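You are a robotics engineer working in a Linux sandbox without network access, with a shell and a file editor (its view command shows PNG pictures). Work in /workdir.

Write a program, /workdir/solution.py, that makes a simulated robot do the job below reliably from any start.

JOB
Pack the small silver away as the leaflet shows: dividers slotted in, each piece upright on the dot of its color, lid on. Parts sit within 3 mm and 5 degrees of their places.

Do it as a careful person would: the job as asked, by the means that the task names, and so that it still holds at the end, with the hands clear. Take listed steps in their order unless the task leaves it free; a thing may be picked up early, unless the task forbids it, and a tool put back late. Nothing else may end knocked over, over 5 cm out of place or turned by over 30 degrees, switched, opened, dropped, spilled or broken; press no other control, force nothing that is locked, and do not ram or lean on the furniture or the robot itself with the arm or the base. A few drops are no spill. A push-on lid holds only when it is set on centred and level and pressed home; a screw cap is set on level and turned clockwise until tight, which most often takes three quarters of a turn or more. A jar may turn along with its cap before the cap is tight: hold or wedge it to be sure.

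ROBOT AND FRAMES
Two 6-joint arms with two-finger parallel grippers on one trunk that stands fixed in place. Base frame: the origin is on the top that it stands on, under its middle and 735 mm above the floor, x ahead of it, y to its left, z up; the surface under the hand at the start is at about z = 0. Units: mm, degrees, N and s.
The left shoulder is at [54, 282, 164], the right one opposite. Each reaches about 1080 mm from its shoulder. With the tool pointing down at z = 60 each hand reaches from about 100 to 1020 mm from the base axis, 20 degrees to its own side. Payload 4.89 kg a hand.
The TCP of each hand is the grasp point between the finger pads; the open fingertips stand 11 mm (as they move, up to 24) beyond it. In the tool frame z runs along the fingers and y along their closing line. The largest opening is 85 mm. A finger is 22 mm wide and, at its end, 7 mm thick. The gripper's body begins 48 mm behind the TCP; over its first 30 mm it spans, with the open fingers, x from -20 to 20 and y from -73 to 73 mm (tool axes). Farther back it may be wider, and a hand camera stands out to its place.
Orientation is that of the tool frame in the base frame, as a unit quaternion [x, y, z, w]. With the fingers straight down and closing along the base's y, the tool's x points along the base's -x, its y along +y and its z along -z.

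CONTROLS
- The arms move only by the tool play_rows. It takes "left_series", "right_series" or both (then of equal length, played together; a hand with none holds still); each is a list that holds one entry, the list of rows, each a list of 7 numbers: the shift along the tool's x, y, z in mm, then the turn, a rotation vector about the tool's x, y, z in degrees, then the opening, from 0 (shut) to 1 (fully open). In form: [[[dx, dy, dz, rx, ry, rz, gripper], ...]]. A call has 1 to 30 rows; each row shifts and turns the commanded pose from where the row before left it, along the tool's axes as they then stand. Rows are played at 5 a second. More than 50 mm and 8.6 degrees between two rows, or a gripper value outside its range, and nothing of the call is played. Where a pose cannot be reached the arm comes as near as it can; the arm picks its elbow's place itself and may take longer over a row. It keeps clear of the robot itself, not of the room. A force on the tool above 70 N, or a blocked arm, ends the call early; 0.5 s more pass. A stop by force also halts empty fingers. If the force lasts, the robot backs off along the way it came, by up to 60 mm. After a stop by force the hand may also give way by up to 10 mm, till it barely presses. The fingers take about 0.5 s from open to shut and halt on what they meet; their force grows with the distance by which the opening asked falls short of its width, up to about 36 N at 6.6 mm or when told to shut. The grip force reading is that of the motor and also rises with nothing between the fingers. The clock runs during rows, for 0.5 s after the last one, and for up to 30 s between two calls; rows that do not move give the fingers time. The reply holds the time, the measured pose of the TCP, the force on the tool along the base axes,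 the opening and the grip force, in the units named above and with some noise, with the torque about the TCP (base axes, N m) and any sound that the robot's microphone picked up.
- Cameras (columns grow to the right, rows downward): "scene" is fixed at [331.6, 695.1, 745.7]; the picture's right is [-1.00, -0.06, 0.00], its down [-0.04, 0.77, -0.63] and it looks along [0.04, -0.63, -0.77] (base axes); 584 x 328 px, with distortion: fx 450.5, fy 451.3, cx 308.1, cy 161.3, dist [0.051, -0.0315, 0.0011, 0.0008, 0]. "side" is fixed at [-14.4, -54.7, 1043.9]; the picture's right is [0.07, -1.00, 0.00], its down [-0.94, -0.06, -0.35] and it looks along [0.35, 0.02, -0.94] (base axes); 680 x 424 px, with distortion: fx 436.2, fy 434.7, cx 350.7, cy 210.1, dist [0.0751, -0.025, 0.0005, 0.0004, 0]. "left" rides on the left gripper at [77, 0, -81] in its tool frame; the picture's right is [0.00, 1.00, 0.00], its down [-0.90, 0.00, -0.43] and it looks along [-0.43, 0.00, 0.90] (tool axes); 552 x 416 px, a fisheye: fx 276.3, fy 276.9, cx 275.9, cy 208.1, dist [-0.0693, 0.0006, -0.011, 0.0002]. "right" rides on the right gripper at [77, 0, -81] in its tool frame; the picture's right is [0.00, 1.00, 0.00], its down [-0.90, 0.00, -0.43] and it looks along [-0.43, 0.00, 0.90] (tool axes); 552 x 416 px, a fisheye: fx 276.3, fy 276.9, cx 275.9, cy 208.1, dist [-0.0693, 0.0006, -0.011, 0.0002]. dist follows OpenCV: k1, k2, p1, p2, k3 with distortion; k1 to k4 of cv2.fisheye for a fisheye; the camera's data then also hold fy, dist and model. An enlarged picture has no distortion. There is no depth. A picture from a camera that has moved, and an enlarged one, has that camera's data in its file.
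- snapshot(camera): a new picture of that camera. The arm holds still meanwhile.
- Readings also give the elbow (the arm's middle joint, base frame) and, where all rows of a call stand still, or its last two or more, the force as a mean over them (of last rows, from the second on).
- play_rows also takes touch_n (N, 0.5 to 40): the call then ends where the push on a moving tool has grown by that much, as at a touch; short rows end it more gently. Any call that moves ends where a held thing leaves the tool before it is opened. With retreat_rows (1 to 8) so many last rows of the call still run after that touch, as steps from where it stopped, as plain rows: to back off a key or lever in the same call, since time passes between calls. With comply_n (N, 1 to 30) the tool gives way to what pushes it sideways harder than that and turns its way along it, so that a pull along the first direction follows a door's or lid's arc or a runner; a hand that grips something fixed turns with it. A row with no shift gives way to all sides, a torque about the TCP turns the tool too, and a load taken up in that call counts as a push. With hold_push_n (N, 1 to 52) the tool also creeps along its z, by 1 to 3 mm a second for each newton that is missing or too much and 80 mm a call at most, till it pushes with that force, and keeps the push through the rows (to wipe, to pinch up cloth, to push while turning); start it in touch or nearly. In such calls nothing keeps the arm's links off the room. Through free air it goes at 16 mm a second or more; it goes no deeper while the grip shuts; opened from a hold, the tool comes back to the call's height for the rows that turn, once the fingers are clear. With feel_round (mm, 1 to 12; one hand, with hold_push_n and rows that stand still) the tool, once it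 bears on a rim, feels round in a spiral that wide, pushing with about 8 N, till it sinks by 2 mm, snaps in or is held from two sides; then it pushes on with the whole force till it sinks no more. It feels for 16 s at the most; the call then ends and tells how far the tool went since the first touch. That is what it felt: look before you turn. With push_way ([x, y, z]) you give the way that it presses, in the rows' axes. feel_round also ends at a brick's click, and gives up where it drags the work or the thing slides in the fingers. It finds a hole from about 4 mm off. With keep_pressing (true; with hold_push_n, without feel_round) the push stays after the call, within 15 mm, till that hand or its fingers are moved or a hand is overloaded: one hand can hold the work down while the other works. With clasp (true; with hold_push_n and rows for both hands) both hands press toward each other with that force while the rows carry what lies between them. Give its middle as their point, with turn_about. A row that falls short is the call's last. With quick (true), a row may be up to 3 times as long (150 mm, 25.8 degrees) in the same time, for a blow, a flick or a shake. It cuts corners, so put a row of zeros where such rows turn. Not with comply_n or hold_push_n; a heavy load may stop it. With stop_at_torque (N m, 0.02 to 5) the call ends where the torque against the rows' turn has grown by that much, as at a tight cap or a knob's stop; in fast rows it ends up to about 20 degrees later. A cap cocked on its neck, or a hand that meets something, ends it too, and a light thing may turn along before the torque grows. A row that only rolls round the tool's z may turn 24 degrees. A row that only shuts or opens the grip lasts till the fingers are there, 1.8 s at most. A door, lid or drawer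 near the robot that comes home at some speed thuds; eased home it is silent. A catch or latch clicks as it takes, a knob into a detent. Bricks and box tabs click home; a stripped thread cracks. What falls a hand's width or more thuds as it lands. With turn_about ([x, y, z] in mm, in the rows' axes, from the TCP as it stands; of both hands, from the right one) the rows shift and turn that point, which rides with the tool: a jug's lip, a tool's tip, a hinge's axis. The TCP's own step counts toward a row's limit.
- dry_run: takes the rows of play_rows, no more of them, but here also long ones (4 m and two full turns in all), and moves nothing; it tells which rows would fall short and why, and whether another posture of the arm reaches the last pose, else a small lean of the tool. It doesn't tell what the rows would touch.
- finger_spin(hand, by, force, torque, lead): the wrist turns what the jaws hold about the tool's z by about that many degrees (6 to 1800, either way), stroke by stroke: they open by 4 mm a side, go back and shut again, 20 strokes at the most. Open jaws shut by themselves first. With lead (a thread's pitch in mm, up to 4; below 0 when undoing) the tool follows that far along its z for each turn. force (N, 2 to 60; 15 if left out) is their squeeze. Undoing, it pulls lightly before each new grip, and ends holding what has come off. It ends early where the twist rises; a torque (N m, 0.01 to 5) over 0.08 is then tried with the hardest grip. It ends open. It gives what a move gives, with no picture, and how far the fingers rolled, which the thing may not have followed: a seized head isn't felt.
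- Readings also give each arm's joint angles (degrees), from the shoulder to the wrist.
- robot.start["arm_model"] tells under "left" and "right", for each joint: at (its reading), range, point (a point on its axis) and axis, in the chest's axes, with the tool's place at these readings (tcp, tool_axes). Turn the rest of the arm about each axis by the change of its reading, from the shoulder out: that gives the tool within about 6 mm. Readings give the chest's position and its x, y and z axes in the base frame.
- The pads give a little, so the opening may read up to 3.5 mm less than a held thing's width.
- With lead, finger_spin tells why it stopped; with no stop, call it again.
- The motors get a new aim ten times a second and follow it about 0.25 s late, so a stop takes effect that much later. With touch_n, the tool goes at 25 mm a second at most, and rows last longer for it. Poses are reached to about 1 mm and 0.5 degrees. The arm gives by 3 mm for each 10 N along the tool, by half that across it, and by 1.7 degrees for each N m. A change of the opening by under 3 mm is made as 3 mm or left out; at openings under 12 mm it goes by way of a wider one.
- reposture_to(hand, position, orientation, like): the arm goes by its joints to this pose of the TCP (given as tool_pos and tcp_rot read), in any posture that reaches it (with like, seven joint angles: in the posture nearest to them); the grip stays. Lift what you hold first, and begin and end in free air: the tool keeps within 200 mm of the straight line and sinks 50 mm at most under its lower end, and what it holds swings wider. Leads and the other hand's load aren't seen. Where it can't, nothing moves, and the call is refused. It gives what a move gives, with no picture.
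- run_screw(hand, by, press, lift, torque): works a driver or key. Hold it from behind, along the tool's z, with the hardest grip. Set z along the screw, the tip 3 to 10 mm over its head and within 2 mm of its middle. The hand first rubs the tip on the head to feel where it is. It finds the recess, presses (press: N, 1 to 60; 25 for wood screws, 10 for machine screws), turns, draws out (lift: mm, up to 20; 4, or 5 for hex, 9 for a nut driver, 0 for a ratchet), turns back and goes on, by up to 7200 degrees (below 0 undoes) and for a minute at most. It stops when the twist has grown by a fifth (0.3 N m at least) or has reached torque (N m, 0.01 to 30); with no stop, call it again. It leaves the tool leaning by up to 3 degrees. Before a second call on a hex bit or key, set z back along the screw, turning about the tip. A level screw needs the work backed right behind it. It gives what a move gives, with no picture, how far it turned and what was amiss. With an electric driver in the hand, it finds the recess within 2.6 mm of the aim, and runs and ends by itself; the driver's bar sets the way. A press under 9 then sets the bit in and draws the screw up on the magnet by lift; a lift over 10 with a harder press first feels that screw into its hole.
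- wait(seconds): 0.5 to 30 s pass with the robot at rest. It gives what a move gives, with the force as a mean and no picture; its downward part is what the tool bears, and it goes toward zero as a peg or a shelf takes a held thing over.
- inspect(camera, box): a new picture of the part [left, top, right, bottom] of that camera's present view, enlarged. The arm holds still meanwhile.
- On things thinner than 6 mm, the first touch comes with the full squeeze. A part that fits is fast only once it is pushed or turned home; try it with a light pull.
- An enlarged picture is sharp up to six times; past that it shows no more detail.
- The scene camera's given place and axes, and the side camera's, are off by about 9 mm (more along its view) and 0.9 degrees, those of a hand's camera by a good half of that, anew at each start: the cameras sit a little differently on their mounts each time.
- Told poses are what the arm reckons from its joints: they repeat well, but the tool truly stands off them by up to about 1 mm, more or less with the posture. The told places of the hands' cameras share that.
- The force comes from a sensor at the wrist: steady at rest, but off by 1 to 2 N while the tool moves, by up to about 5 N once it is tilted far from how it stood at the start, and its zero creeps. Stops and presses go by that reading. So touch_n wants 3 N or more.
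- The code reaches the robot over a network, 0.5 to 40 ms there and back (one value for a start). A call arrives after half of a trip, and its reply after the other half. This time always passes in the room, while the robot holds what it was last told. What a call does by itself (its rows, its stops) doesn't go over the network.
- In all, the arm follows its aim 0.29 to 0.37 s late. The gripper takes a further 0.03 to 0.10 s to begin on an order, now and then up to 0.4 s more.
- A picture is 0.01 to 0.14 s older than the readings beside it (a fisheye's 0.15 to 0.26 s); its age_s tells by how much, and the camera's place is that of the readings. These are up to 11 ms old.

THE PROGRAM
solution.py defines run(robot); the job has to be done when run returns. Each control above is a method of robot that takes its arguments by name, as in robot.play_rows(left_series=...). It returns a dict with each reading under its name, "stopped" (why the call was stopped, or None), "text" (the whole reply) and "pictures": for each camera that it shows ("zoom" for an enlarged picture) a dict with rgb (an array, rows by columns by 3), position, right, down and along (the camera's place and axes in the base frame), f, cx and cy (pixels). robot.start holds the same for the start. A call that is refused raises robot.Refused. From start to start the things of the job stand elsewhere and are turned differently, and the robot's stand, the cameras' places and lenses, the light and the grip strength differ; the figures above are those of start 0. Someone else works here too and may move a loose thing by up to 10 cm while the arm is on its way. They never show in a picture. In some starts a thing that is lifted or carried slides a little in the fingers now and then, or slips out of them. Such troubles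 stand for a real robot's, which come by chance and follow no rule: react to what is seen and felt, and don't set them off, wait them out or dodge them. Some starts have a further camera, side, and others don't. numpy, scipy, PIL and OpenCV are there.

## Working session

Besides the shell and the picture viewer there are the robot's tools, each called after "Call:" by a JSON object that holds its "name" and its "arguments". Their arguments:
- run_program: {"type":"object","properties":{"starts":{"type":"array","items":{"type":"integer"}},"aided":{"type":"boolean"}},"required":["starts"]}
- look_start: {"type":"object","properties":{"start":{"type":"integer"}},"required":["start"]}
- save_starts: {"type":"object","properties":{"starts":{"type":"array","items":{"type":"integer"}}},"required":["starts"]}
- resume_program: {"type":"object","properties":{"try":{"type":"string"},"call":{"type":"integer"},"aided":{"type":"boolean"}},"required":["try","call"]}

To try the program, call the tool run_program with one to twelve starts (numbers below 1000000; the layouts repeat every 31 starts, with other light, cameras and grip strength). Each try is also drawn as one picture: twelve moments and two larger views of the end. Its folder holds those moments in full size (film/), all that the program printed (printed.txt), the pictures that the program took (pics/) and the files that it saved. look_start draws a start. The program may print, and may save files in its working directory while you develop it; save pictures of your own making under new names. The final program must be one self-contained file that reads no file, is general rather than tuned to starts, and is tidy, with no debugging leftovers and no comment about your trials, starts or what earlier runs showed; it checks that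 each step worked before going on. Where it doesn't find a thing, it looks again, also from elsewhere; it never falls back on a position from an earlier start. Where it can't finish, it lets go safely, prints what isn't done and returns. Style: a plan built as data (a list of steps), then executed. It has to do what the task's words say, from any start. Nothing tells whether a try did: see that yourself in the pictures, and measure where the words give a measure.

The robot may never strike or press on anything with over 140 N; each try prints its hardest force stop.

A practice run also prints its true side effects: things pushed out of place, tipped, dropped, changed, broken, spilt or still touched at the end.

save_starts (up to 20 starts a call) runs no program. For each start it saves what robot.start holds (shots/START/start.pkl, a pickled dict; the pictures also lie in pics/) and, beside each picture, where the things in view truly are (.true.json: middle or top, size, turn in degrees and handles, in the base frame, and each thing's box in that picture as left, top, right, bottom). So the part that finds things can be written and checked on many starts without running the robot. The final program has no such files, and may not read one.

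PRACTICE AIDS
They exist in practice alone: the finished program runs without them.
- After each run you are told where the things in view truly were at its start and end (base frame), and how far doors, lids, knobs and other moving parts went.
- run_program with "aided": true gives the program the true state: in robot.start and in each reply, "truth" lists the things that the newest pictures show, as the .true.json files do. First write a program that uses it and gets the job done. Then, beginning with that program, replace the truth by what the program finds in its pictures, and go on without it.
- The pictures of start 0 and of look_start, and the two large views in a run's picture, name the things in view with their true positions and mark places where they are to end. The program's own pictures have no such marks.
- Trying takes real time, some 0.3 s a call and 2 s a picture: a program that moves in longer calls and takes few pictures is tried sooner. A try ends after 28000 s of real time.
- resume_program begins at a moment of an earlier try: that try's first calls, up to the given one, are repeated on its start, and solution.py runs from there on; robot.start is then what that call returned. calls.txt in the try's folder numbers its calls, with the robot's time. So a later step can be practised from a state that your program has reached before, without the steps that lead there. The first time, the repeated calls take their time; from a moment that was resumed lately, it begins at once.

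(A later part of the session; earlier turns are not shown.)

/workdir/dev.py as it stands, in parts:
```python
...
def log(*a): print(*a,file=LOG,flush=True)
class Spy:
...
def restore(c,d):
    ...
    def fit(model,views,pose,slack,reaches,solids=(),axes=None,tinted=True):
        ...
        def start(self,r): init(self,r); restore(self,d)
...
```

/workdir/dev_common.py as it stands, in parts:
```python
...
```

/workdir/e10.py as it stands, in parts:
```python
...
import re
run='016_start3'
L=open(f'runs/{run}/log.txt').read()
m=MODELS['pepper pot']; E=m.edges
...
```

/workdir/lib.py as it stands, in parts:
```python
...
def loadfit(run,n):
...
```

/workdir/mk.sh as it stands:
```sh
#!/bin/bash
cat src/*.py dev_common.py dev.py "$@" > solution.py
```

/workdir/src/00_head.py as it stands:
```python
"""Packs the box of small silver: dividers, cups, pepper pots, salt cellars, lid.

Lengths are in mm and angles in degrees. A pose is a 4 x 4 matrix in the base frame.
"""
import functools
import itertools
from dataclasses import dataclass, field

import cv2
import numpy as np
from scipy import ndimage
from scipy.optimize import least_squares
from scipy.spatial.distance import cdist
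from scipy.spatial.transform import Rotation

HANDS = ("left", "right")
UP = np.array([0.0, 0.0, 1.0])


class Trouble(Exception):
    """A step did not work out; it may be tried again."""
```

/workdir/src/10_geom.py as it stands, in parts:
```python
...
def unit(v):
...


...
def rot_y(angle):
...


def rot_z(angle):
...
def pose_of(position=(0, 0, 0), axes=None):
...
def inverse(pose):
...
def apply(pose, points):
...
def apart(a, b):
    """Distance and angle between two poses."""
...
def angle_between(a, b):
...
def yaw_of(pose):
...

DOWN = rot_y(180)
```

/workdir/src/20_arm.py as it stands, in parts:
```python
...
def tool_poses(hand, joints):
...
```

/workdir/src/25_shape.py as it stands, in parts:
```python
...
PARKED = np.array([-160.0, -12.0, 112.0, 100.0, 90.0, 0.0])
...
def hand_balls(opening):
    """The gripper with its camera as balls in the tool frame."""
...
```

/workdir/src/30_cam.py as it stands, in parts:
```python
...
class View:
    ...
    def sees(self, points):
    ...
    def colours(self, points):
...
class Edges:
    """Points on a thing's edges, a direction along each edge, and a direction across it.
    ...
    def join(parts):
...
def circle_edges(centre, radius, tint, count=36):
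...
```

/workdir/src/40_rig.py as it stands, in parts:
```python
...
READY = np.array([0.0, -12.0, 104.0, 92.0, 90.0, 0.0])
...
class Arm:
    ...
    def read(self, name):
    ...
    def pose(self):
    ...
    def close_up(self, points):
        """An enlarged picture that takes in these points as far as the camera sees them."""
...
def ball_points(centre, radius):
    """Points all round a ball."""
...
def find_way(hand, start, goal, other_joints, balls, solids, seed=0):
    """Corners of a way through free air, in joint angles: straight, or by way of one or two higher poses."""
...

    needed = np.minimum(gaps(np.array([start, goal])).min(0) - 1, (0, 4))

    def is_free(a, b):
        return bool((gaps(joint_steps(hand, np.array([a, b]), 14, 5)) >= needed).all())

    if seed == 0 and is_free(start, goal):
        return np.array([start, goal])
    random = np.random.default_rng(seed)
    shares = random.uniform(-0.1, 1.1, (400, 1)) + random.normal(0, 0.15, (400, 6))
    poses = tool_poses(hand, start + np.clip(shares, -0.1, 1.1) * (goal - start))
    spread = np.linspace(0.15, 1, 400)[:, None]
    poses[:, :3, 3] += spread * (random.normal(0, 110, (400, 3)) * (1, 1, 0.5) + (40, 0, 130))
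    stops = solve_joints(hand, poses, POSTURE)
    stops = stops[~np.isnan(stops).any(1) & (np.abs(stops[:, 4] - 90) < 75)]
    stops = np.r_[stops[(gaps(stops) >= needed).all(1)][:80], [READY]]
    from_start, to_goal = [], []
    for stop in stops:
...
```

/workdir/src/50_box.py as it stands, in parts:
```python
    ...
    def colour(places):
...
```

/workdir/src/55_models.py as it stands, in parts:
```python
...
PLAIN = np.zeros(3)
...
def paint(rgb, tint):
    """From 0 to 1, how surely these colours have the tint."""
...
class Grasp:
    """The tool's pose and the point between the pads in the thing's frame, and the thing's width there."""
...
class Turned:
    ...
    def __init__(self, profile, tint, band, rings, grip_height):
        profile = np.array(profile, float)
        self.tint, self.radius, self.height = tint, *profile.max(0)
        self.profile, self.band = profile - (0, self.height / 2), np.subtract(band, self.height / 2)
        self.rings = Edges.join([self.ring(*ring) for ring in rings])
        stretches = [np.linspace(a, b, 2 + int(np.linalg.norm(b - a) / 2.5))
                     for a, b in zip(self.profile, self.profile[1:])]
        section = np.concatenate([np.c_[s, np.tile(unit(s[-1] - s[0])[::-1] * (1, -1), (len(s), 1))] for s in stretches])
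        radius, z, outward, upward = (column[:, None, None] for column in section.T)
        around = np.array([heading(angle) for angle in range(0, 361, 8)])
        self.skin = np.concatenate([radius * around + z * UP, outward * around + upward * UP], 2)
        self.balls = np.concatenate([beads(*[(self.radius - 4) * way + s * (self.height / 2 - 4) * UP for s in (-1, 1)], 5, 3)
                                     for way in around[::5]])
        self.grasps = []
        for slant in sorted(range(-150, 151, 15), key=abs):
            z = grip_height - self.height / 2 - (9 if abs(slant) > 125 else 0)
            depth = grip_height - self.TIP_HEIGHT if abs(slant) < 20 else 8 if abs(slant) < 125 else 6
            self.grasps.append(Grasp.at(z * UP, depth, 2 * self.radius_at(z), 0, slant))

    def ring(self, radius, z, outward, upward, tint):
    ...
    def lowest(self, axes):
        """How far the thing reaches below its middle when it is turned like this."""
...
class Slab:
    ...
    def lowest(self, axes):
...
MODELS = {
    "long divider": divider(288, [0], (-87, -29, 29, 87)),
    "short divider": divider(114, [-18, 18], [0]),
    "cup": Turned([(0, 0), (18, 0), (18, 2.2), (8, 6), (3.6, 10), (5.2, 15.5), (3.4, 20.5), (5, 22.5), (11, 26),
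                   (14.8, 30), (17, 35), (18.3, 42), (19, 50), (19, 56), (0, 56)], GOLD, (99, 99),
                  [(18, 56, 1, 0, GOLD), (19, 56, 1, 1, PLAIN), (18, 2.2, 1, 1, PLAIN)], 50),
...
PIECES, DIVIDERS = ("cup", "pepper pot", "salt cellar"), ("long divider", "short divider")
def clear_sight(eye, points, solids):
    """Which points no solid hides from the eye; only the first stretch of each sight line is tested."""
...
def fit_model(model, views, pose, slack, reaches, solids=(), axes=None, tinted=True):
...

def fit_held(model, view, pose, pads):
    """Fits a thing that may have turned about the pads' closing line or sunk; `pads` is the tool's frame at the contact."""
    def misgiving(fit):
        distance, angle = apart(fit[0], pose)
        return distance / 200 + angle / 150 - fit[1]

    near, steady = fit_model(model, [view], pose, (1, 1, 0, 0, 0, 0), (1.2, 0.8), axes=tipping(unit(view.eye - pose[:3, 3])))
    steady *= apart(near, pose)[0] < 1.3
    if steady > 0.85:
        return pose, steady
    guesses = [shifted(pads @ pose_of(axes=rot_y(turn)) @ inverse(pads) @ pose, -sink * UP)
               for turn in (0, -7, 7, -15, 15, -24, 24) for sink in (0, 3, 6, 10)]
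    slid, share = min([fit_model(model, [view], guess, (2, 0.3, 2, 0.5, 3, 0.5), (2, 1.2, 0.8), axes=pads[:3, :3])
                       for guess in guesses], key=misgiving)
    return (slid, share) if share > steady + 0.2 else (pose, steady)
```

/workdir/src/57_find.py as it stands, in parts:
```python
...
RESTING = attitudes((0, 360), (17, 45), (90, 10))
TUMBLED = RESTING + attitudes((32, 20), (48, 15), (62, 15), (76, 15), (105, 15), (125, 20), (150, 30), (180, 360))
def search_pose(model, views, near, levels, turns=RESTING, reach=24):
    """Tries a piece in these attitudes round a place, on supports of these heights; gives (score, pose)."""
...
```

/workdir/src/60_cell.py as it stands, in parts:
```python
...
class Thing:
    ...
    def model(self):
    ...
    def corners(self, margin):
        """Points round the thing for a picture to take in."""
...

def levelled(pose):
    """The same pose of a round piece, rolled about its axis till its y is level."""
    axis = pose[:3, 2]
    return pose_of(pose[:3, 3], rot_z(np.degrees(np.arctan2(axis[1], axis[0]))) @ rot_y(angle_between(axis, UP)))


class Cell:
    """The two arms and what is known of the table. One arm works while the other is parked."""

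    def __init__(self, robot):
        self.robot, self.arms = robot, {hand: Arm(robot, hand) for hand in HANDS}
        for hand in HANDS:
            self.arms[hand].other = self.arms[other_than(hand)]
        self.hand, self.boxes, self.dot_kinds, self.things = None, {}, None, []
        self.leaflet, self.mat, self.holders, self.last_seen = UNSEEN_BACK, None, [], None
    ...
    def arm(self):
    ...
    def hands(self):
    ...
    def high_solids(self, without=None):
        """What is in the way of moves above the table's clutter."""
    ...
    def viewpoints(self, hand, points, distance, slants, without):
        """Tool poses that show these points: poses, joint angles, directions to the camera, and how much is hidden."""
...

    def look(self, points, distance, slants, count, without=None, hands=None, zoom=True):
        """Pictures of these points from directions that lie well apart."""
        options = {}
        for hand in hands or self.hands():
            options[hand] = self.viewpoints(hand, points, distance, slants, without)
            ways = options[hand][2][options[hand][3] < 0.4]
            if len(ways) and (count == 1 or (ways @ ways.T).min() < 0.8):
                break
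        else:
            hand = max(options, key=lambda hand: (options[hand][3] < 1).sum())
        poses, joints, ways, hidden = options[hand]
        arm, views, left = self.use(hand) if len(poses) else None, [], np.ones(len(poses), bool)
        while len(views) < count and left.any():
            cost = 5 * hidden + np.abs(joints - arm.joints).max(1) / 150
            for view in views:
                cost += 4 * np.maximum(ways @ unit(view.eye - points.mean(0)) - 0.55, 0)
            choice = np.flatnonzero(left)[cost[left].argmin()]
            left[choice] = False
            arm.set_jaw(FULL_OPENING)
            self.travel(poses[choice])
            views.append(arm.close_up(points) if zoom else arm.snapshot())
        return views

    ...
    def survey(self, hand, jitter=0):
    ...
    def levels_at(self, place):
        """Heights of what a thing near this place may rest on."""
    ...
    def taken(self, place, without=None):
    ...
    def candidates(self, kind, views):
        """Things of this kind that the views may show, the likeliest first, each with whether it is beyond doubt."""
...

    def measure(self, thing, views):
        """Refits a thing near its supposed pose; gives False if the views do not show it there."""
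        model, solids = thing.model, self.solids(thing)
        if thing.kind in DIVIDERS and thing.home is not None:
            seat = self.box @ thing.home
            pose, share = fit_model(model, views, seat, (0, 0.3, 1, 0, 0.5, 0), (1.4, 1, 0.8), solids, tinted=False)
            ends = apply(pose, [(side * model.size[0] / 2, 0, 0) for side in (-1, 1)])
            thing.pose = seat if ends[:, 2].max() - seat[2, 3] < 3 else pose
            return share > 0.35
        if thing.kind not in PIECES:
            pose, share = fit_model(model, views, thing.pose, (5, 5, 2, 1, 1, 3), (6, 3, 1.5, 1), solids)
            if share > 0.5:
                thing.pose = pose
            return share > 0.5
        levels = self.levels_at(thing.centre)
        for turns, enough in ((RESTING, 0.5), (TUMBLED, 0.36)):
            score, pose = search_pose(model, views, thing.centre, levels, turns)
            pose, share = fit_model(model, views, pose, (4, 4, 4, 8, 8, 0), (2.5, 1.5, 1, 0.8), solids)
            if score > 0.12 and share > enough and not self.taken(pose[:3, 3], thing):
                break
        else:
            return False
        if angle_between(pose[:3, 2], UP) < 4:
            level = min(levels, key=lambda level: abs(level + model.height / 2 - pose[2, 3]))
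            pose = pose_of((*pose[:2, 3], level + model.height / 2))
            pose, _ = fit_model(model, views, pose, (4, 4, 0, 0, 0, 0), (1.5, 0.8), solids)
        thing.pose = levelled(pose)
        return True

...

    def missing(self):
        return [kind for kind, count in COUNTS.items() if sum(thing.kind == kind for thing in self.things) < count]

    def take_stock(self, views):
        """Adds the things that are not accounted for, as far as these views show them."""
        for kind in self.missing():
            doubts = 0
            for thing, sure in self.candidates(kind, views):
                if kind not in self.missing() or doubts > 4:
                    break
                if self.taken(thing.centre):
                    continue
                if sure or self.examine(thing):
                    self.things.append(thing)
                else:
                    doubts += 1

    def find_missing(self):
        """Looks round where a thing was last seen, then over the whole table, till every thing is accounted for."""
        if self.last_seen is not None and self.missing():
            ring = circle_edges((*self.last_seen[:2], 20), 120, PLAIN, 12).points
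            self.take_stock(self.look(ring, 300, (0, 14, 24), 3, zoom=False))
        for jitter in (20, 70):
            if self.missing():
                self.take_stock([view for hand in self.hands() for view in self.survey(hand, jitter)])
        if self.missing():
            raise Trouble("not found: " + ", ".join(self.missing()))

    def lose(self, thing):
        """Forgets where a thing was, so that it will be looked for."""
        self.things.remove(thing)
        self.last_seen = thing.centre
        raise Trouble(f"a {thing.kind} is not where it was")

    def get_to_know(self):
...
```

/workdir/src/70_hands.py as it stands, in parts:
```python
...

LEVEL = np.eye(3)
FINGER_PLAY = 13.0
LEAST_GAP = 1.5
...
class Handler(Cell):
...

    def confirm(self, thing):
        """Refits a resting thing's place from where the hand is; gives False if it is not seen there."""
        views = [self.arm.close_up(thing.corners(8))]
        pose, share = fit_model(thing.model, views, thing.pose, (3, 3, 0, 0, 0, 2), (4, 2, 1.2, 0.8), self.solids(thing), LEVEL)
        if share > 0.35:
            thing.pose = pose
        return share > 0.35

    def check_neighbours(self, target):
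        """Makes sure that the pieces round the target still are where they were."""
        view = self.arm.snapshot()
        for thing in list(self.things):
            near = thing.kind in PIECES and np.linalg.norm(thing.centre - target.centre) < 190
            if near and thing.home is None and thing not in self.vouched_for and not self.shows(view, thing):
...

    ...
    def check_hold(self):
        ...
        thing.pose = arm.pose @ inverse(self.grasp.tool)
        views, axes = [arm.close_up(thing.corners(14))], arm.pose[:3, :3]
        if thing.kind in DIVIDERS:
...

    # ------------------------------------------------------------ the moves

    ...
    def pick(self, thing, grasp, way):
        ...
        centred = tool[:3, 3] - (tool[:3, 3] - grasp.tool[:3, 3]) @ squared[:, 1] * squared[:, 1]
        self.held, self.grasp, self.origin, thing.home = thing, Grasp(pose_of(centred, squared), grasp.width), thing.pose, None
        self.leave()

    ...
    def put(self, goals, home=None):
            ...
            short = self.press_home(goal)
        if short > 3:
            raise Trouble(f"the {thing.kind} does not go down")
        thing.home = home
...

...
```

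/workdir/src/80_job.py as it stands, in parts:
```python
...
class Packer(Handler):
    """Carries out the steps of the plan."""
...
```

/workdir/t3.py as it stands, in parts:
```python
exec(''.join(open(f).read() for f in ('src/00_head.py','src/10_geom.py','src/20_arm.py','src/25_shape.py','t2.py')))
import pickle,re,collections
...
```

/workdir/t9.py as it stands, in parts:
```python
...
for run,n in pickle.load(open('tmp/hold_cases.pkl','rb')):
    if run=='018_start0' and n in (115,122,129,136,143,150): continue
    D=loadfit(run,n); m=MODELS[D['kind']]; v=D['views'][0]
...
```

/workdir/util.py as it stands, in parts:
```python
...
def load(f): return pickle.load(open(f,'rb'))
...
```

```bash
cd /workdir && python3 - <<'E'
p='src/55_models.py'; s=open(p).read()
s=s.replace('''        self.rings = Edges.join([self.ring(*ring) for ring in rings])
''','''        self.rings = Edges.join([self.ring(*ring) for ring in rings])
        self.rests = (0, min(range(80, 100), key=lambda tilt: self.lowest(rot_y(tilt))), 180)
''')
s=s.replace('''def fit_held(''','''def painted_right(model, views, pose, solids):
    """False if the views show a piece's painted band and it has not its colour."""
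    points, normals = np.split(model.skin.reshape(-1, 6), 2, 1)
    band = (points[:, 2] > model.band[0] + 1) & (points[:, 2] < model.band[1] - 1)
    points, normals, found = apply(pose, points[band]), normals[band] @ pose[:3, :3].T, []
    for view in views if band.any() else ():
        shown = ((unit(view.eye - points) * normals).sum(1) > 0.25) & view.sees(points) & clear_sight(view.eye, points, solids)
        found += list(paint(view.colours(points), model.tint)[shown])
    return len(found) < 20 or np.mean(found) > 0.3


def fit_held(''')
open(p,'w').write(s)
E
cat > t10.py <<'E'
import lib,re
from lib import *
src=open('src/55_models.py').read(); a=src.index('def painted_right'); exec(src[a:src.index('def fit_held')].replace("return len(found) < 20 or np.mean(found) > 0.3","return len(found),np.mean(found) if found else -1"))
print({k:MODELS[k].rests for k in PIECES})
R={}
for run in ['016_start3','018_start0','018_start12','018_start29','018_start6']:
    k=0
    for l in open(f'runs/{run}/log.txt'):
        q=re.match(r'  fit(\d+) c(\d+) measure (pep|salt)',l)
        if not q: continue
        D=loadfit(run,int(q[1]))
        if D['slack'][2]==0: continue
        ok=np.linalg.norm(D['out'][:3,3]-D['truth']['centre'])<4
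        n,f=painted_right(MODELS[D['kind']],D['views'],D['out'],D['solids'])
        R.setdefault((D['kind'],bool(ok)),[]).append(f'{D["share"]:.2f}/{n}/{f:.2f}')
for k,v in R.items(): print(k,' '.join(v))
E
python3 t10.py
```

```text
{'cup': (0, 89, 180), 'pepper pot': (0, 94, 180), 'salt cellar': (0, 90, 180)}
('pepper pot', True) 0.71/352/0.91 0.65/339/0.91 0.77/367/0.29 0.67/339/0.95 0.71/341/0.24 0.77/439/0.12 0.75/331/0.20 0.73/185/0.30 0.73/333/0.19 0.78/317/0.11 0.79/397/0.09 0.76/322/0.17 0.80/285/0.12 0.73/326/0.18 0.84/251/0.13 0.67/352/0.26 0.78/412/0.10 0.76/384/0.24 0.78/332/0.14 0.74/359/0.16 0.81/437/0.09 0.64/426/0.96 0.65/339/0.94 0.85/354/0.16 0.66/360/0.96 0.88/354/0.19 0.85/320/0.30 0.75/203/0.31 0.66/343/0.82 0.73/368/0.14 0.60/343/0.95 0.71/361/0.18 0.64/423/0.19 0.72/313/0.26 0.66/357/0.62 0.59/484/0.86 0.71/339/0.64 0.76/366/0.36 0.61/504/0.76 0.55/504/0.73 0.74/349/0.32 0.76/261/0.45 0.68/431/0.13
('salt cellar', True) 0.74/167/0.94 0.69/173/0.24 0.67/176/0.71 0.72/167/0.52 0.72/120/0.31 0.79/160/0.26 0.73/185/0.29 0.82/166/0.25 0.76/184/0.21 0.75/119/0.39 0.76/174/0.22 0.75/168/0.22 0.80/185/0.31 0.79/195/0.21 0.71/112/0.47 0.77/114/0.42 0.81/161/0.36 0.77/162/0.22 0.77/167/0.22 0.74/112/0.45 0.75/172/0.85 0.69/175/0.66 0.69/181/0.58 0.73/169/0.98 0.83/111/0.92 0.70/165/0.98 0.75/161/0.98 0.81/123/0.96 0.64/183/0.95 0.75/165/0.98 0.75/174/0.97 0.68/173/0.53 0.77/182/0.41 0.67/190/0.39 0.67/232/0.98 0.70/183/0.58 0.70/176/0.98 0.73/176/0.47 0.72/120/0.22 0.76/177/0.38 0.70/179/0.67 0.68/174/0.63 0.73/175/0.98 0.70/177/0.49 0.63/218/0.36 0.73/115/0.41
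('pepper pot', False) 0.17/231/0.00 0.34/215/0.00 0.17/235/0.00 0.35/197/0.00 0.15/238/0.87 0.17/238/0.87 0.20/231/0.00 0.51/197/0.00
```

```bash
cd /workdir && python3 - <<'E'
p='src/55_models.py'; s=open(p).read()
s=s.replace("np.mean(found) > 0.3","np.mean(found) > 0.08")
s=s.replace('''def fit_held(''','''def brought_to_rest(model, views, pose, levels, solids):
    """A piece's pose, made exact if it stands or lies on one of these levels."""
    pose = levelled(pose)
    for tilt, level in itertools.product(model.rests, levels):
        axes = rot_z(yaw_of(pose @ pose_of(axes=rot_z(90))) - 90) @ rot_y(tilt)
        resting = pose_of((*pose[:2, 3], level + model.lowest(axes)), axes)
        if (np.array(apart(resting, pose)) < 4).all():
            slack = (4, 4, 0, 0, 0, 4 * (0 < tilt < 180))
            return fit_model(model, views, resting, slack, (1.5, 1, 0.8), solids, LEVEL)[0]
    return pose


def fit_held(''')
open(p,'w').write(s)

p='src/10_geom.py'; s=open(p).read()
s=s.replace('''DOWN = rot_y(180)''','''def levelled(pose):
    """The same pose of a round piece, rolled about its axis till its y is level."""
    axis = pose[:3, 2]
    return pose_of(pose[:3, 3], rot_z(np.degrees(np.arctan2(axis[1], axis[0]))) @ rot_y(angle_between(axis, UP)))


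LEVEL, DOWN = np.eye(3), rot_y(180)''')
open(p,'w').write(s)

p='src/60_cell.py'; s=open(p).read()
a=s.index("def levelled"); b=s.index("class Cell:")
s=s[:a]+s[b:]
s=s.replace('''    def look(self, points, distance, slants, count, without=None, hands=None, zoom=True):
        """Pictures of these points from directions that lie well apart."""''','''    def look(self, points, distance, slants, count, without=None, hands=None, zoom=True, earlier=()):
        """Pictures of these points from directions that lie well apart, also from those of the earlier ones."""''')
s=s.replace('''            for view in views:
                cost += 4''','''            for view in [*earlier, *views]:
                cost += 4''')
a=s.index("    def measure(self"); b=s.index("    def missing(self")
s=s[:a]+'''    def measure(self, thing, views, enough=0.38):
        """Refits a thing near its supposed pose; gives False if the views do not show enough of its edges there."""
        model, solids = thing.model, self.solids(thing)
        if thing.kind in DIVIDERS and thing.home is not None:
            seat = self.box @ thing.home
            pose, share = fit_model(model, views, seat, (0, 0.3, 1, 0, 0.5, 0), (1.4, 1, 0.8), solids, tinted=False)
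            ends = apply(pose, [(side * model.size[0] / 2, 0, 0) for side in (-1, 1)])
            thing.pose = seat if ends[:, 2].max() - seat[2, 3] < 3 else pose
            return share > enough - 0.08
        if thing.kind not in PIECES:
            pose, share = fit_model(model, views, thing.pose, (5, 5, 2, 1, 1, 3), (6, 3, 1.5, 1), solids)
            found = share > max(enough, 0.45)
            thing.pose = pose if found else thing.pose
            return found
        levels = self.levels_at(thing.centre)
        for turns in (RESTING, TUMBLED):
            score, pose = search_pose(model, views, thing.centre, levels, turns)
            pose, share = fit_model(model, views, pose, (4, 4, 4, 8, 8, 0), (2.5, 1.5, 1, 0.8), solids)
            found = score > 0.12 and share > max(enough, 0.5 * (turns is RESTING)) and not self.taken(pose[:3, 3], thing)
            if found and (pose[2, 2] > 0.9 or painted_right(model, views, pose, solids)):
                thing.pose = brought_to_rest(model, views, pose, levels, solids)
                return True
        return False

    def examine(self, thing):
        """Looks closely at a thing from two sides, and from two more if in doubt; gives False if it is not there."""
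        distance, views = max(215, 1.6 * thing.model.radius), []
        for enough in (0.54, 0.38):
            views += self.look(thing.corners(16), distance, (22, 34), 2, thing, earlier=views)
            if views and self.measure(thing, views, enough):
                return True
        return False

'''+s[b:]
a=s.index("    def take_stock(self"); b=s.index("    def lose(self")
s=s[:a]+'''    def take_stock(self, views):
        """Adds the things that are not accounted for, as far as these views show them: first those beyond doubt."""
        doubtful = []
        for kind in self.missing():
            for thing, sure in self.candidates(kind, views):
                if not sure:
                    doubtful.append(thing)
                elif kind in self.missing() and not self.taken(thing.centre):
                    self.things.append(thing)
        misses = []
        for thing in doubtful:
            if thing.kind in self.missing() and misses.count(thing.kind) < 4 and not self.taken(thing.centre):
                if self.examine(thing):
                    self.things.append(thing)
                else:
                    misses.append(thing.kind)

    def find_missing(self):
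        """Looks round where a thing was last seen, then over the whole table, till every thing is accounted for."""
        if self.last_seen is not None and self.missing():
            ring = circle_edges((*self.last_seen[:2], 20), 120, PLAIN, 12).points
            self.take_stock(self.look(ring, 300, (0, 14, 24), 3, zoom=False))
        if self.missing():
            self.take_stock([view for hand in self.hands() for view in self.survey(hand, 20)])
        if self.missing():
            self.things = [thing for thing in self.things if thing.home is not None or self.examine(thing)]
            self.take_stock([view for hand in self.hands() for view in self.survey(hand, 70)])
        if self.missing():
            raise Trouble("not found: " + ", ".join(self.missing()))

'''+s[b:]
open(p,'w').write(s)

p='src/70_hands.py'; s=open(p).read()
s=s.replace("LEVEL = np.eye(3)\n","")
a=s.index("    def confirm(self"); b=s.index("    def check_neighbours")
s=s[:a]+'''    def confirm(self, thing):
        """Looks for a resting thing from where the hand is, and refits its place if it is small enough to show whole."""
        views = [self.arm.close_up(thing.corners(8))]
        pose, share = fit_model(thing.model, views, thing.pose, (3, 3, 0, 0, 0, 2), (4, 2, 1.2, 0.8), self.solids(thing), LEVEL)
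        if thing.model.radius > 100:
            return share > 0.2 and apart(pose, thing.pose)[0] < 4.5
        thing.pose = pose if share > 0.35 else thing.pose
        return share > 0.35

'''+s[b:]
a=s.index("        views, axes = [arm.close_up(thing.corners(14))]"); b=s.index("    # ------------------------------------------------------------ the moves")
s=s[:a]+'''        view, pads = arm.close_up(thing.corners(14)), pose_of(apply(thing.pose, self.grasp.contact), arm.pose[:3, :3])
        if thing.kind in DIVIDERS:
            return fit_model(thing.model, [view], thing.pose, (0, 0.3, 0, 0, 0, 0), (1.2,), axes=pads[:3, :3], tinted=False)[1] > 0.3
        pose, share = fit_held(thing.model, view, thing.pose, pads)
        if share > 0.35:
            thing.pose, self.grasp = pose, Grasp(inverse(pose) @ arm.pose, apply(inverse(pose), pads[:3, 3]), self.grasp.width)
        return share > 0.35

'''+s[b:]
s=s.replace("Grasp(pose_of(centred, squared), grasp.width)","replace(grasp, tool=pose_of(centred, squared))")
s=s.replace("        if short > 3:\n","        if short > (12 if thing.kind in PIECES else 3):\n")
open(p,'w').write(s)
p='src/00_head.py'; s=open(p).read()
s=s.replace("import dataclass, field","import dataclass, replace")
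open(p,'w').write(s)
E
grep -n "field(" src/*.py; grep -n "examine(" src/*.py; grep -n -B3 -A12 "no way for the left" runs/018_start12/log.txt | cut -c1-160 | head -12; grep -n "^67[0-3]" runs/018_start12/calls.txt | cut -c1-200
```

```text
src/60_cell.py:264:    def examine(self, thing):
src/60_cell.py:288:                if self.examine(thing):
src/60_cell.py:301:            self.things = [thing for thing in self.things if thing.home is not None or self.examine(thing)]
src/70_hands.py:152:                if not self.examine(thing):
src/80_job.py:43:            if not self.examine(thing):
158- state665
159-  fit70 c671 measure cup sh=0.60 at=[ 526.9 -251.7   17.9] moved=[ 0.3  0.7 -1.1] 3.3deg tilt=88.9 yaw=-8.4 err=[-0.1  0.3 -1.1] ttilt=89 tyaw=87.0
160- next_move c671 1.0s cup [ 526.87 -251.73   17.95] tilt 89 -> right cost 1.1/0.0 slant 90 legs 2 goals 12 [ 338. -272.   27.]
161:!! pack cup 6 of 6: no way for the left arm
162- state671
163-  fit71 c677 measure cup sh=0.66 at=[ 526.9 -251.6   18.8] moved=[ 0.   0.2 -0.2] 3.2deg tilt=89.0 yaw=-8.5 err=[-0.1  0.4 -0.2] ttilt=89 tyaw=87.0
164- next_move c677 1.7s cup [ 526.89 -251.57   18.76] tilt 89 -> left cost 0.8/0.5 slant 105 legs 2 goals 12 [ 338. -272.   27.]
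165-  fit72 c681 confirm cup sh=0.68 at=[ 527.  -251.8   18.8] moved=[ 0.1 -0.2  0. ] 0.1deg tilt=89.0 yaw=-6.9 err=[ 0.   0.2 -0.2] ttilt=89 tyaw=87.0
166-  fit73 c691 confirm cup sh=0.74 at=[ 527.4 -251.7   18.8] moved=[0.4 0.1 0. ] 0.1deg tilt=89.0 yaw=-6.7 err=[ 0.4  0.3 -0.2] ttilt=89 tyaw=87.0
167- pick c693 10.6s opening 36.9 F [ 0.4  0.4 -0.1]
168-  fit74 c697 check_hold cup sh=0.62 at=[ 258.  -305.9  109.5] moved=[ 0.1 -0.4 -0.9] 0.4deg tilt=90.1 yaw=152.8 err=[ 0.   0.1 -0.5] ttilt=90 tyaw=45.0
169-   call 707 {'touch_n': 5} pos [271.1, -316.7, 41.4] F [0.5, -0.4, 0.5] T [0.04, 0.01, 0.0] touch []
670:670 1008.9 s wait
671:671 1008.9 s inspect
672:672 1039.8 s play_rows
673:673 1040.8 s wait
```

```bash
cd /workdir && cat >> lib.py <<'E'

exec('def restore'+open('/workdir/dev.py').read().split('def restore')[1].split('def instrument')[0])
class FakeArm(Arm):
    def __init__(s,hand): s.hand=hand; s.q=READY.copy()
    joints=property(lambda s:s.q)
def offline(path):
    c=Packer.__new__(Packer); c.arms={h:FakeArm(h) for h in HANDS}; c.ruled_out=[]; c.held=None
    restore(c,pickle.load(open(path,'rb'))); return c
E
cat > t11.py <<'E'
from lib import *
import time
c=offline('runs/018_start12/state671.pkl'); rng=np.random.default_rng(0)
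for hand in HANDS:
    Q=[]
    for k in range(25):
        spot=np.array([rng.uniform(0,540),rng.uniform(-490,300),25])
        poses,joints,ways,hidden=c.viewpoints(hand,ball_points(spot,40),215,(22,34),None)
        ok=np.flatnonzero(hidden<0.4)
        if len(ok): Q+=list(joints[rng.choice(ok,2)])
    fails=0;t=time.time(); seeds=[]
    for k,q in enumerate(Q):
        for goal in (PARKED,Q[rng.integers(len(Q))]):
            for seed in range(5):
                w=find_way(hand,q,goal,PARKED,hand_balls(85),c.high_solids(),seed)
                if w is not None: break
            seeds.append(seed+(w is None))
            if w is None: print(hand,np.round(q),np.round(goal),np.round(tool_poses(hand,q)[0,:3,3]))
    print(hand,np.bincount(seeds),time.time()-t)
E
python3 t11.py
```

```text
left [  60.   46.   65.  122.  109. -122.] [-160.  -12.  112.  100.   90.    0.] [ 425. -313.  115.]
left [68  7  0  0  0  1] 389.636390209198
right [76] 47.59203338623047
```

```bash
cd /workdir && python3 - <<'E'
p='src/40_rig.py'; s=open(p).read()
s=s.replace('''    random = np.random.default_rng(seed)
''','''    if min(start[0], goal[0]) < READY[0] - 100 and max(start[0], goal[0]) > READY[0]:
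        legs = [find_way(hand, a, b, other_joints, balls, solids, seed) for a, b in ((start, READY), (READY, goal))]
        return None if any(leg is None for leg in legs) else np.r_[legs[0], legs[1][1:]]
    random = np.random.default_rng(seed)
''')
open(p,'w').write(s)
E
sed -i 's/range(25)/range(60)/; s/for goal in (PARKED,Q\[rng.integers(len(Q))\]):/for goal in (PARKED,Q[rng.integers(len(Q))]):\n            t1=time.time()/; s/if w is None: print/if w is None or time.time()-t1>8: print/; s/np.round(tool_poses(hand,q)\[0,:3,3\]))/np.round(tool_poses(hand,q)[0,:3,3]),w is None,round(time.time()-t1))/' t11.py; timeout 550 python3 t11.py
```

```text
left [172] 25.602794408798218
right [188] 5.100884914398193
```

```bash
cd /workdir && ./mk.sh && python3 -c "import ast;ast.parse(open('solution.py').read())" && python3 -m pyflakes solution.py 2>&1 | head -5; cat > tmp/smoke.py <<'E'
import sys; sys.path.insert(0,'/workdir')
from lib import *
c=offline('runs/018_start0/state638.pkl')
for n in (68,72):
    D=loadfit('018_start0',n); t=min(c.things,key=lambda t:np.linalg.norm(t.centre-D['out'][:3,3]))
    print(c.measure(t,D['views'],0.38),t.centre,t.tilt,D['truth']['centre'])
E
python3 tmp/smoke.py
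```

```text
python3.13: No module named pyflakes
True [124.34 -98.42  18.61] 89.000000000002 [124.0, -98.0, 19.0]
True [124.55 -98.84  18.61] 89.000000000002 [124.0, -98.0, 19.0]
```

Call:
{"name": "run_program", "arguments": {"starts": [6,10,15,4,16,25], "aided": true}}

```text
start 6: the program ran to its end; ended at 1438 s after 1065 calls; force stops 0; side effects: none; picture: runs/019_start6/film.png
truly, at the start (base frame, mm): long divider middle [315.0, 157.0, 23.0], turned 0.0 degrees; short divider middle [240.0, 217.0, 23.0], turned 0.0 degrees; short divider middle [240.0, 277.0, 23.0], turned 0.0 degrees; short divider middle [390.0, 217.0, 23.0], turned 0.0 degrees; short divider middle [390.0, 277.0, 23.0], turned 0.0 degrees; salt cellar middle [66.0, -168.0, 24.0], turned 119.0 degrees; cordial cup middle [103.0, -97.0, 28.0], turned 76.0 degrees; cordial cup middle [407.0, -372.0, 36.0], turned -87.0 degrees; cordial cup middle [367.0, -258.0, 36.0], turned -67.0 degrees; pepper pot middle [-5.0, -226.0, 28.0], turned -98.0 degrees; pepper pot middle [435.0, -470.0, 32.0], turned 103.0 degrees; cordial cup middle [271.0, -256.0, 36.0], turned -114.0 degrees; cordial cup middle [211.0, -483.0, 19.0], turned 168.0 degrees; cordial cup middle [324.0, -346.0, 36.0], turned -137.0 degrees; salt cellar middle [432.0, -274.0, 32.0], turned -96.0 degrees; storage box lid middle [403.0, -53.0, 52.0], turned -90.0 degrees
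truly, at the end (base frame, mm): long divider middle [236.0, -52.0, 35.0], turned -90.0 degrees; short divider middle [236.0, -139.0, 35.0], turned 0.0 degrees; short divider middle [236.0, -23.0, 35.0], turned 0.0 degrees; short divider middle [236.0, -81.0, 35.0], turned 0.0 degrees; short divider middle [236.0, 35.0, 35.0], turned 0.0 degrees; salt cellar middle [206.0, -169.0, 44.0], turned 90.0 degrees; cordial cup middle [205.0, -111.0, 48.0], turned 70.0 degrees; cordial cup middle [205.0, 5.0, 48.0], turned -22.0 degrees; cordial cup middle [205.0, -53.0, 48.0], turned -9.0 degrees; pepper pot middle [266.0, -168.0, 48.0], turned 119.0 degrees; pepper pot middle [205.0, 64.0, 48.0], turned 158.0 degrees; cordial cup middle [265.0, -110.0, 48.0], turned -108.0 degrees; cordial cup middle [266.0, 4.0, 48.0], turned -33.0 degrees; cordial cup middle [264.0, -53.0, 48.0], turned -28.0 degrees; salt cellar middle [265.0, 63.0, 44.0], turned 169.0 degrees; storage box lid middle [237.0, -53.0, 63.0], turned -90.0 degrees
pack cup 6 of 6: the cup does not sit in the fingers as it should
pack lid 1 of 1: a lid is not where it was
pack lid 1 of 1: the lid does not sit in the fingers as it should
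The box is packed and its lid is on.

start 10: the program ran to its end; ended at 1304 s after 970 calls; force stops 0; side effects: none; picture: runs/019_start10/film.png
truly, at the start (base frame, mm): long divider middle [315.0, 257.0, 23.0], turned 0.0 degrees; short divider middle [240.0, 317.0, 23.0], turned 0.0 degrees; short divider middle [240.0, 377.0, 23.0], turned 0.0 degrees; short divider middle [390.0, 317.0, 23.0], turned 0.0 degrees; short divider middle [390.0, 377.0, 23.0], turned 0.0 degrees; salt cellar middle [226.0, -219.0, 32.0], turned -172.0 degrees; cordial cup middle [170.0, -172.0, 36.0], turned -2.0 degrees; cordial cup middle [506.0, -299.0, 18.0], turned -103.0 degrees; cordial cup middle [369.0, -148.0, 36.0], turned -47.0 degrees; pepper pot middle [57.0, -207.0, 28.0], turned 169.0 degrees; pepper pot middle [384.0, -344.0, 36.0], turned 17.0 degrees; cordial cup middle [203.0, -293.0, 36.0], turned 135.0 degrees; cordial cup middle [242.0, -388.0, 18.0], turned -172.0 degrees; cordial cup middle [293.0, -161.0, 36.0], turned -48.0 degrees; salt cellar middle [429.0, -158.0, 32.0], turned -90.0 degrees; storage box lid middle [403.0, 47.0, 52.0], turned -90.0 degrees
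truly, at the end (base frame, mm): long divider middle [236.0, 48.0, 35.0], turned -90.0 degrees; short divider middle [236.0, -39.0, 35.0], turned 0.0 degrees; short divider middle [235.0, 77.0, 35.0], turned 0.0 degrees; short divider middle [236.0, 19.0, 35.0], turned 0.0 degrees; short divider middle [235.0, 135.0, 35.0], turned 0.0 degrees; salt cellar middle [205.0, -70.0, 44.0], turned 108.0 degrees; cordial cup middle [205.0, -11.0, 48.0], turned 18.0 degrees; cordial cup middle [266.0, 105.0, 48.0], turned -161.0 degrees; cordial cup middle [205.0, 47.0, 48.0], turned -48.0 degrees; pepper pot middle [266.0, -68.0, 48.0], turned 100.0 degrees; pepper pot middle [205.0, 163.0, 48.0], turned 87.0 degrees; cordial cup middle [266.0, 47.0, 48.0], turned 106.0 degrees; cordial cup middle [206.0, 105.0, 48.0], turned -75.0 degrees; cordial cup middle [265.0, -11.0, 48.0], turned -36.0 degrees; salt cellar middle [265.0, 163.0, 44.0], turned 51.0 degrees; storage box lid middle [235.0, 48.0, 63.0], turned -90.0 degrees
pack cup 5 of 6: no way for the right arm
The box is packed and its lid is on.

start 15: the program ran to its end; ended at 992 s after 767 calls; force stops 0; side effects: none; picture: runs/019_start15/film.png
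truly, at the start (base frame, mm): long divider middle [315.0, 257.0, 23.0], turned 0.0 degrees; short divider middle [240.0, 317.0, 23.0], turned 0.0 degrees; short divider middle [240.0, 377.0, 23.0], turned 0.0 degrees; short divider middle [390.0, 317.0, 23.0], turned 0.0 degrees; short divider middle [390.0, 377.0, 23.0], turned 0.0 degrees; salt cellar middle [217.0, -244.0, 32.0], turned -40.0 degrees; cordial cup middle [81.0, -92.0, 28.0], turned -168.0 degrees; cordial cup middle [428.0, -327.0, 36.0], turned -135.0 degrees; cordial cup middle [351.0, -158.0, 36.0], turned -90.0 degrees; pepper pot middle [139.0, -225.0, 32.0], turned -9.0 degrees; pepper pot middle [314.0, -344.0, 36.0], turned 71.0 degrees; cordial cup middle [109.0, -285.0, 18.0], turned 79.0 degrees; cordial cup middle [248.0, -312.0, 36.0], turned -141.0 degrees; cordial cup middle [222.0, -143.0, 36.0], turned 11.0 degrees; salt cellar middle [425.0, -178.0, 32.0], turned -135.0 degrees; storage box lid middle [403.0, 47.0, 52.0], turned -90.0 degrees
truly, at the end (base frame, mm): long divider middle [236.0, 48.0, 35.0], turned -90.0 degrees; short divider middle [236.0, -39.0, 35.0], turned 0.0 degrees; short divider middle [235.0, 77.0, 35.0], turned 0.0 degrees; short divider middle [235.0, 19.0, 35.0], turned 0.0 degrees; short divider middle [236.0, 135.0, 35.0], turned 0.0 degrees; salt cellar middle [217.0, -244.0, 32.0], turned -41.0 degrees; cordial cup middle [265.0, -11.0, 48.0], turned 171.0 degrees; cordial cup middle [206.0, 105.0, 48.0], turned -64.0 degrees; cordial cup middle [205.0, 47.0, 48.0], turned -75.0 degrees; pepper pot middle [139.0, -225.0, 32.0], turned -9.0 degrees; pepper pot middle [314.0, -344.0, 36.0], turned 71.0 degrees; cordial cup middle [109.0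, -285.0, 18.0], turned 79.0 degrees; cordial cup middle [265.0, 47.0, 48.0], turned -135.0 degrees; cordial cup middle [205.0, -11.0, 48.0], turned 21.0 degrees; salt cellar middle [425.0, -178.0, 32.0], turned -135.0 degrees; storage box lid middle [403.0, 47.0, 52.0], turned -90.0 degrees
pack cup 2 of 6: no way to set the cup down
pack cup 5 of 6: no way to set the cup down
pack cup 6 of 6: no way to take the cup
pack cup 6 of 6: no way to take the cup
pack cup 6 of 6: no way to take the cup
pack cup 6 of 6: no way to take the cup
pack cup 6 of 6: no way to take the cup
pack cup 6 of 6: no way to take the cup
pack cup 6 of 6: no way to take the cup
pack cup 6 of 6: no way to take the cup
Not done: pack cup 6 of 6; pack pepper pot 1 of 2; pack pepper pot 2 of 2; pack salt cellar 1 of 2; pack salt cellar 2 of 2; check the box's contents; pack lid 1 of 1

start 4: the program ran to its end; ended at 922 s after 699 calls; force stops 0; side effects: none; picture: runs/019_start4/film.png
truly, at the start (base frame, mm): long divider middle [315.0, 257.0, 23.0], turned 0.0 degrees; short divider middle [240.0, 317.0, 23.0], turned 0.0 degrees; short divider middle [240.0, 377.0, 23.0], turned 0.0 degrees; short divider middle [390.0, 317.0, 23.0], turned 0.0 degrees; short divider middle [390.0, 377.0, 23.0], turned 0.0 degrees; salt cellar middle [263.0, -193.0, 32.0], turned -149.0 degrees; cordial cup middle [115.0, -42.0, 28.0], turned 139.0 degrees; cordial cup middle [288.0, -399.0, 19.0], turned 0.0 degrees; cordial cup middle [351.0, -158.0, 36.0], turned -90.0 degrees; pepper pot middle [52.0, -170.0, 28.0], turned -98.0 degrees; pepper pot middle [402.0, -335.0, 36.0], turned 93.0 degrees; cordial cup middle [335.0, -291.0, 36.0], turned -161.0 degrees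; cordial cup middle [193.0, -346.0, 36.0], turned -96.0 degrees; cordial cup middle [91.0, -238.0, 28.0], turned 12.0 degrees; salt cellar middle [439.0, -170.0, 32.0], turned -73.0 degrees; storage box lid middle [403.0, 47.0, 52.0], turned -90.0 degrees
truly, at the end (base frame, mm): long divider middle [236.0, 47.0, 35.0], turned -90.0 degrees; short divider middle [235.0, -40.0, 35.0], turned 0.0 degrees; short divider middle [236.0, 77.0, 35.0], turned 0.0 degrees; short divider middle [236.0, 19.0, 35.0], turned 0.0 degrees; short divider middle [235.0, 135.0, 35.0], turned 0.0 degrees; salt cellar middle [263.0, -193.0, 32.0], turned -149.0 degrees; cordial cup middle [204.0, -10.0, 48.0], turned 128.0 degrees; cordial cup middle [288.0, -399.0, 19.0], turned 0.0 degrees; cordial cup middle [265.0, -12.0, 48.0], turned -56.0 degrees; pepper pot middle [52.0, -170.0, 28.0], turned -98.0 degrees; pepper pot middle [402.0, -335.0, 36.0], turned 93.0 degrees; cordial cup middle [265.0, 48.0, 48.0], turned -129.0 degrees; cordial cup middle [183.0, -388.0, 19.0], turned -170.0 degrees; cordial cup middle [205.0, 47.0, 48.0], turned 40.0 degrees; salt cellar middle [439.0, -170.0, 32.0], turned -73.0 degrees; storage box lid middle [403.0, 47.0, 52.0], turned -90.0 degrees
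STOP 607 stopped in row 13 (left hand): the held thing left the tool; the commanded pose is now the measured one
pack cup 5 of 6: the left arm was stopped in row 13 (left hand): the held thing left the tool; the commanded pose is now the measured one
pack cup 5 of 6: no way for the left arm
pack cup 5 of 6: no way for the left arm
pack cup 5 of 6: the cup does not sit in the fingers as it should
pack cup 5 of 6: no way to set the cup down
pack cup 5 of 6: no way to set the cup down
pack cup 5 of 6: no way to set the cup down
pack cup 5 of 6: no way to take the cup
Not done: pack cup 5 of 6; pack cup 6 of 6; pack pepper pot 1 of 2; pack pepper pot 2 of 2; pack salt cellar 1 of 2; pack salt cellar 2 of 2; check the box's contents; pack lid 1 of 1

start 16: the program ran to its end; ended at 1277 s after 988 calls; force stops 0; side effects: none; picture: runs/019_start16/film.png
truly, at the start (base frame, mm): long divider middle [315.0, 257.0, 23.0], turned 0.0 degrees; short divider middle [240.0, 317.0, 23.0], turned 0.0 degrees; short divider middle [240.0, 377.0, 23.0], turned 0.0 degrees; short divider middle [390.0, 317.0, 23.0], turned 0.0 degrees; short divider middle [390.0, 377.0, 23.0], turned 0.0 degrees; salt cellar middle [48.0, -201.0, 24.0], turned -113.0 degrees; cordial cup middle [169.0, -174.0, 36.0], turned 4.0 degrees; cordial cup middle [397.0, -243.0, 36.0], turned 83.0 degrees; cordial cup middle [351.0, -158.0, 36.0], turned -90.0 degrees; pepper pot middle [299.0, -190.0, 36.0], turned 1.0 degrees; pepper pot middle [385.0, -301.0, 36.0], turned -91.0 degrees; cordial cup middle [95.0, 29.0, 28.0], turned -61.0 degrees; cordial cup middle [232.0, -383.0, 18.0], turned 3.0 degrees; cordial cup middle [93.0, -130.0, 28.0], turned -116.0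 degrees; salt cellar middle [429.0, -158.0, 32.0], turned -90.0 degrees; storage box lid middle [403.0, 47.0, 52.0], turned -90.0 degrees
truly, at the end (base frame, mm): long divider middle [235.0, 48.0, 35.0], turned -90.0 degrees; short divider middle [235.0, -39.0, 35.0], turned 0.0 degrees; short divider middle [236.0, 77.0, 35.0], turned 0.0 degrees; short divider middle [235.0, 19.0, 35.0], turned 0.0 degrees; short divider middle [235.0, 135.0, 35.0], turned 0.0 degrees; salt cellar middle [204.0, -70.0, 44.0], turned -69.0 degrees; cordial cup middle [264.0, 47.0, 48.0], turned 59.0 degrees; cordial cup middle [205.0, 105.0, 48.0], turned 132.0 degrees; cordial cup middle [264.0, -12.0, 48.0], turned -67.0 degrees; pepper pot middle [264.0, -68.0, 48.0], turned -31.0 degrees; pepper pot middle [205.0, 164.0, 48.0], turned -90.0 degrees; cordial cup middle [205.0, -11.0, 48.0], turned -67.0 degrees; cordial cup middle [266.0, 106.0, 48.0], turned -30.0 degrees; cordial cup middle [205.0, 48.0, 48.0], turned -154.0 degrees; salt cellar middle [265.0, 163.0, 44.0], turned 59.0 degrees; storage box lid middle [235.0, 47.0, 63.0], turned -90.0 degrees
pack cup 6 of 6: the right arm did not get to its pose
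The box is packed and its lid is on.

start 25: the program ran to its end; ended at 1217 s after 898 calls; force stops 0; side effects: none; picture: runs/019_start25/film.png
truly, at the start (base frame, mm): long divider middle [315.0, 257.0, 23.0], turned 0.0 degrees; short divider middle [240.0, 317.0, 23.0], turned 0.0 degrees; short divider middle [240.0, 377.0, 23.0], turned 0.0 degrees; short divider middle [390.0, 317.0, 23.0], turned 0.0 degrees; short divider middle [390.0, 377.0, 23.0], turned 0.0 degrees; salt cellar middle [85.0, -218.0, 24.0], turned -29.0 degrees; cordial cup middle [87.0, 67.0, 28.0], turned -53.0 degrees; cordial cup middle [512.0, -308.0, 18.0], turned 95.0 degrees; cordial cup middle [351.0, -158.0, 36.0], turned -90.0 degrees; pepper pot middle [188.0, -173.0, 36.0], turned -98.0 degrees; pepper pot middle [412.0, -274.0, 36.0], turned -163.0 degrees; cordial cup middle [89.0, -24.0, 28.0], turned -119.0 degrees; cordial cup middle [274.0, -345.0, 36.0], turned 103.0 degrees; cordial cup middle [351.0, -233.0, 36.0], turned -90.0 degrees; salt cellar middle [429.0, -158.0, 32.0], turned -90.0 degrees; storage box lid middle [403.0, 47.0, 52.0], turned -90.0 degrees
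truly, at the end (base frame, mm): long divider middle [236.0, 48.0, 35.0], turned -90.0 degrees; short divider middle [236.0, -39.0, 35.0], turned 0.0 degrees; short divider middle [236.0, 77.0, 35.0], turned 0.0 degrees; short divider middle [235.0, 19.0, 35.0], turned 0.0 degrees; short divider middle [235.0, 135.0, 35.0], turned 0.0 degrees; salt cellar middle [204.0, -68.0, 44.0], turned 38.0 degrees; cordial cup middle [206.0, 47.0, 48.0], turned -64.0 degrees; cordial cup middle [265.0, 105.0, 48.0], turned -49.0 degrees; cordial cup middle [265.0, -11.0, 48.0], turned -59.0 degrees; pepper pot middle [265.0, -69.0, 48.0], turned -65.0 degrees; pepper pot middle [205.0, 164.0, 48.0], turned -162.0 degrees; cordial cup middle [204.0, -10.0, 48.0], turned -150.0 degrees; cordial cup middle [204.0, 105.0, 48.0], turned -149.0 degrees; cordial cup middle [265.0, 48.0, 48.0], turned 11.0 degrees; salt cellar middle [265.0, 163.0, 44.0], turned -88.0 degrees; storage box lid middle [235.0, 47.0, 63.0], turned -90.0 degrees
The box is packed and its lid is on.
```

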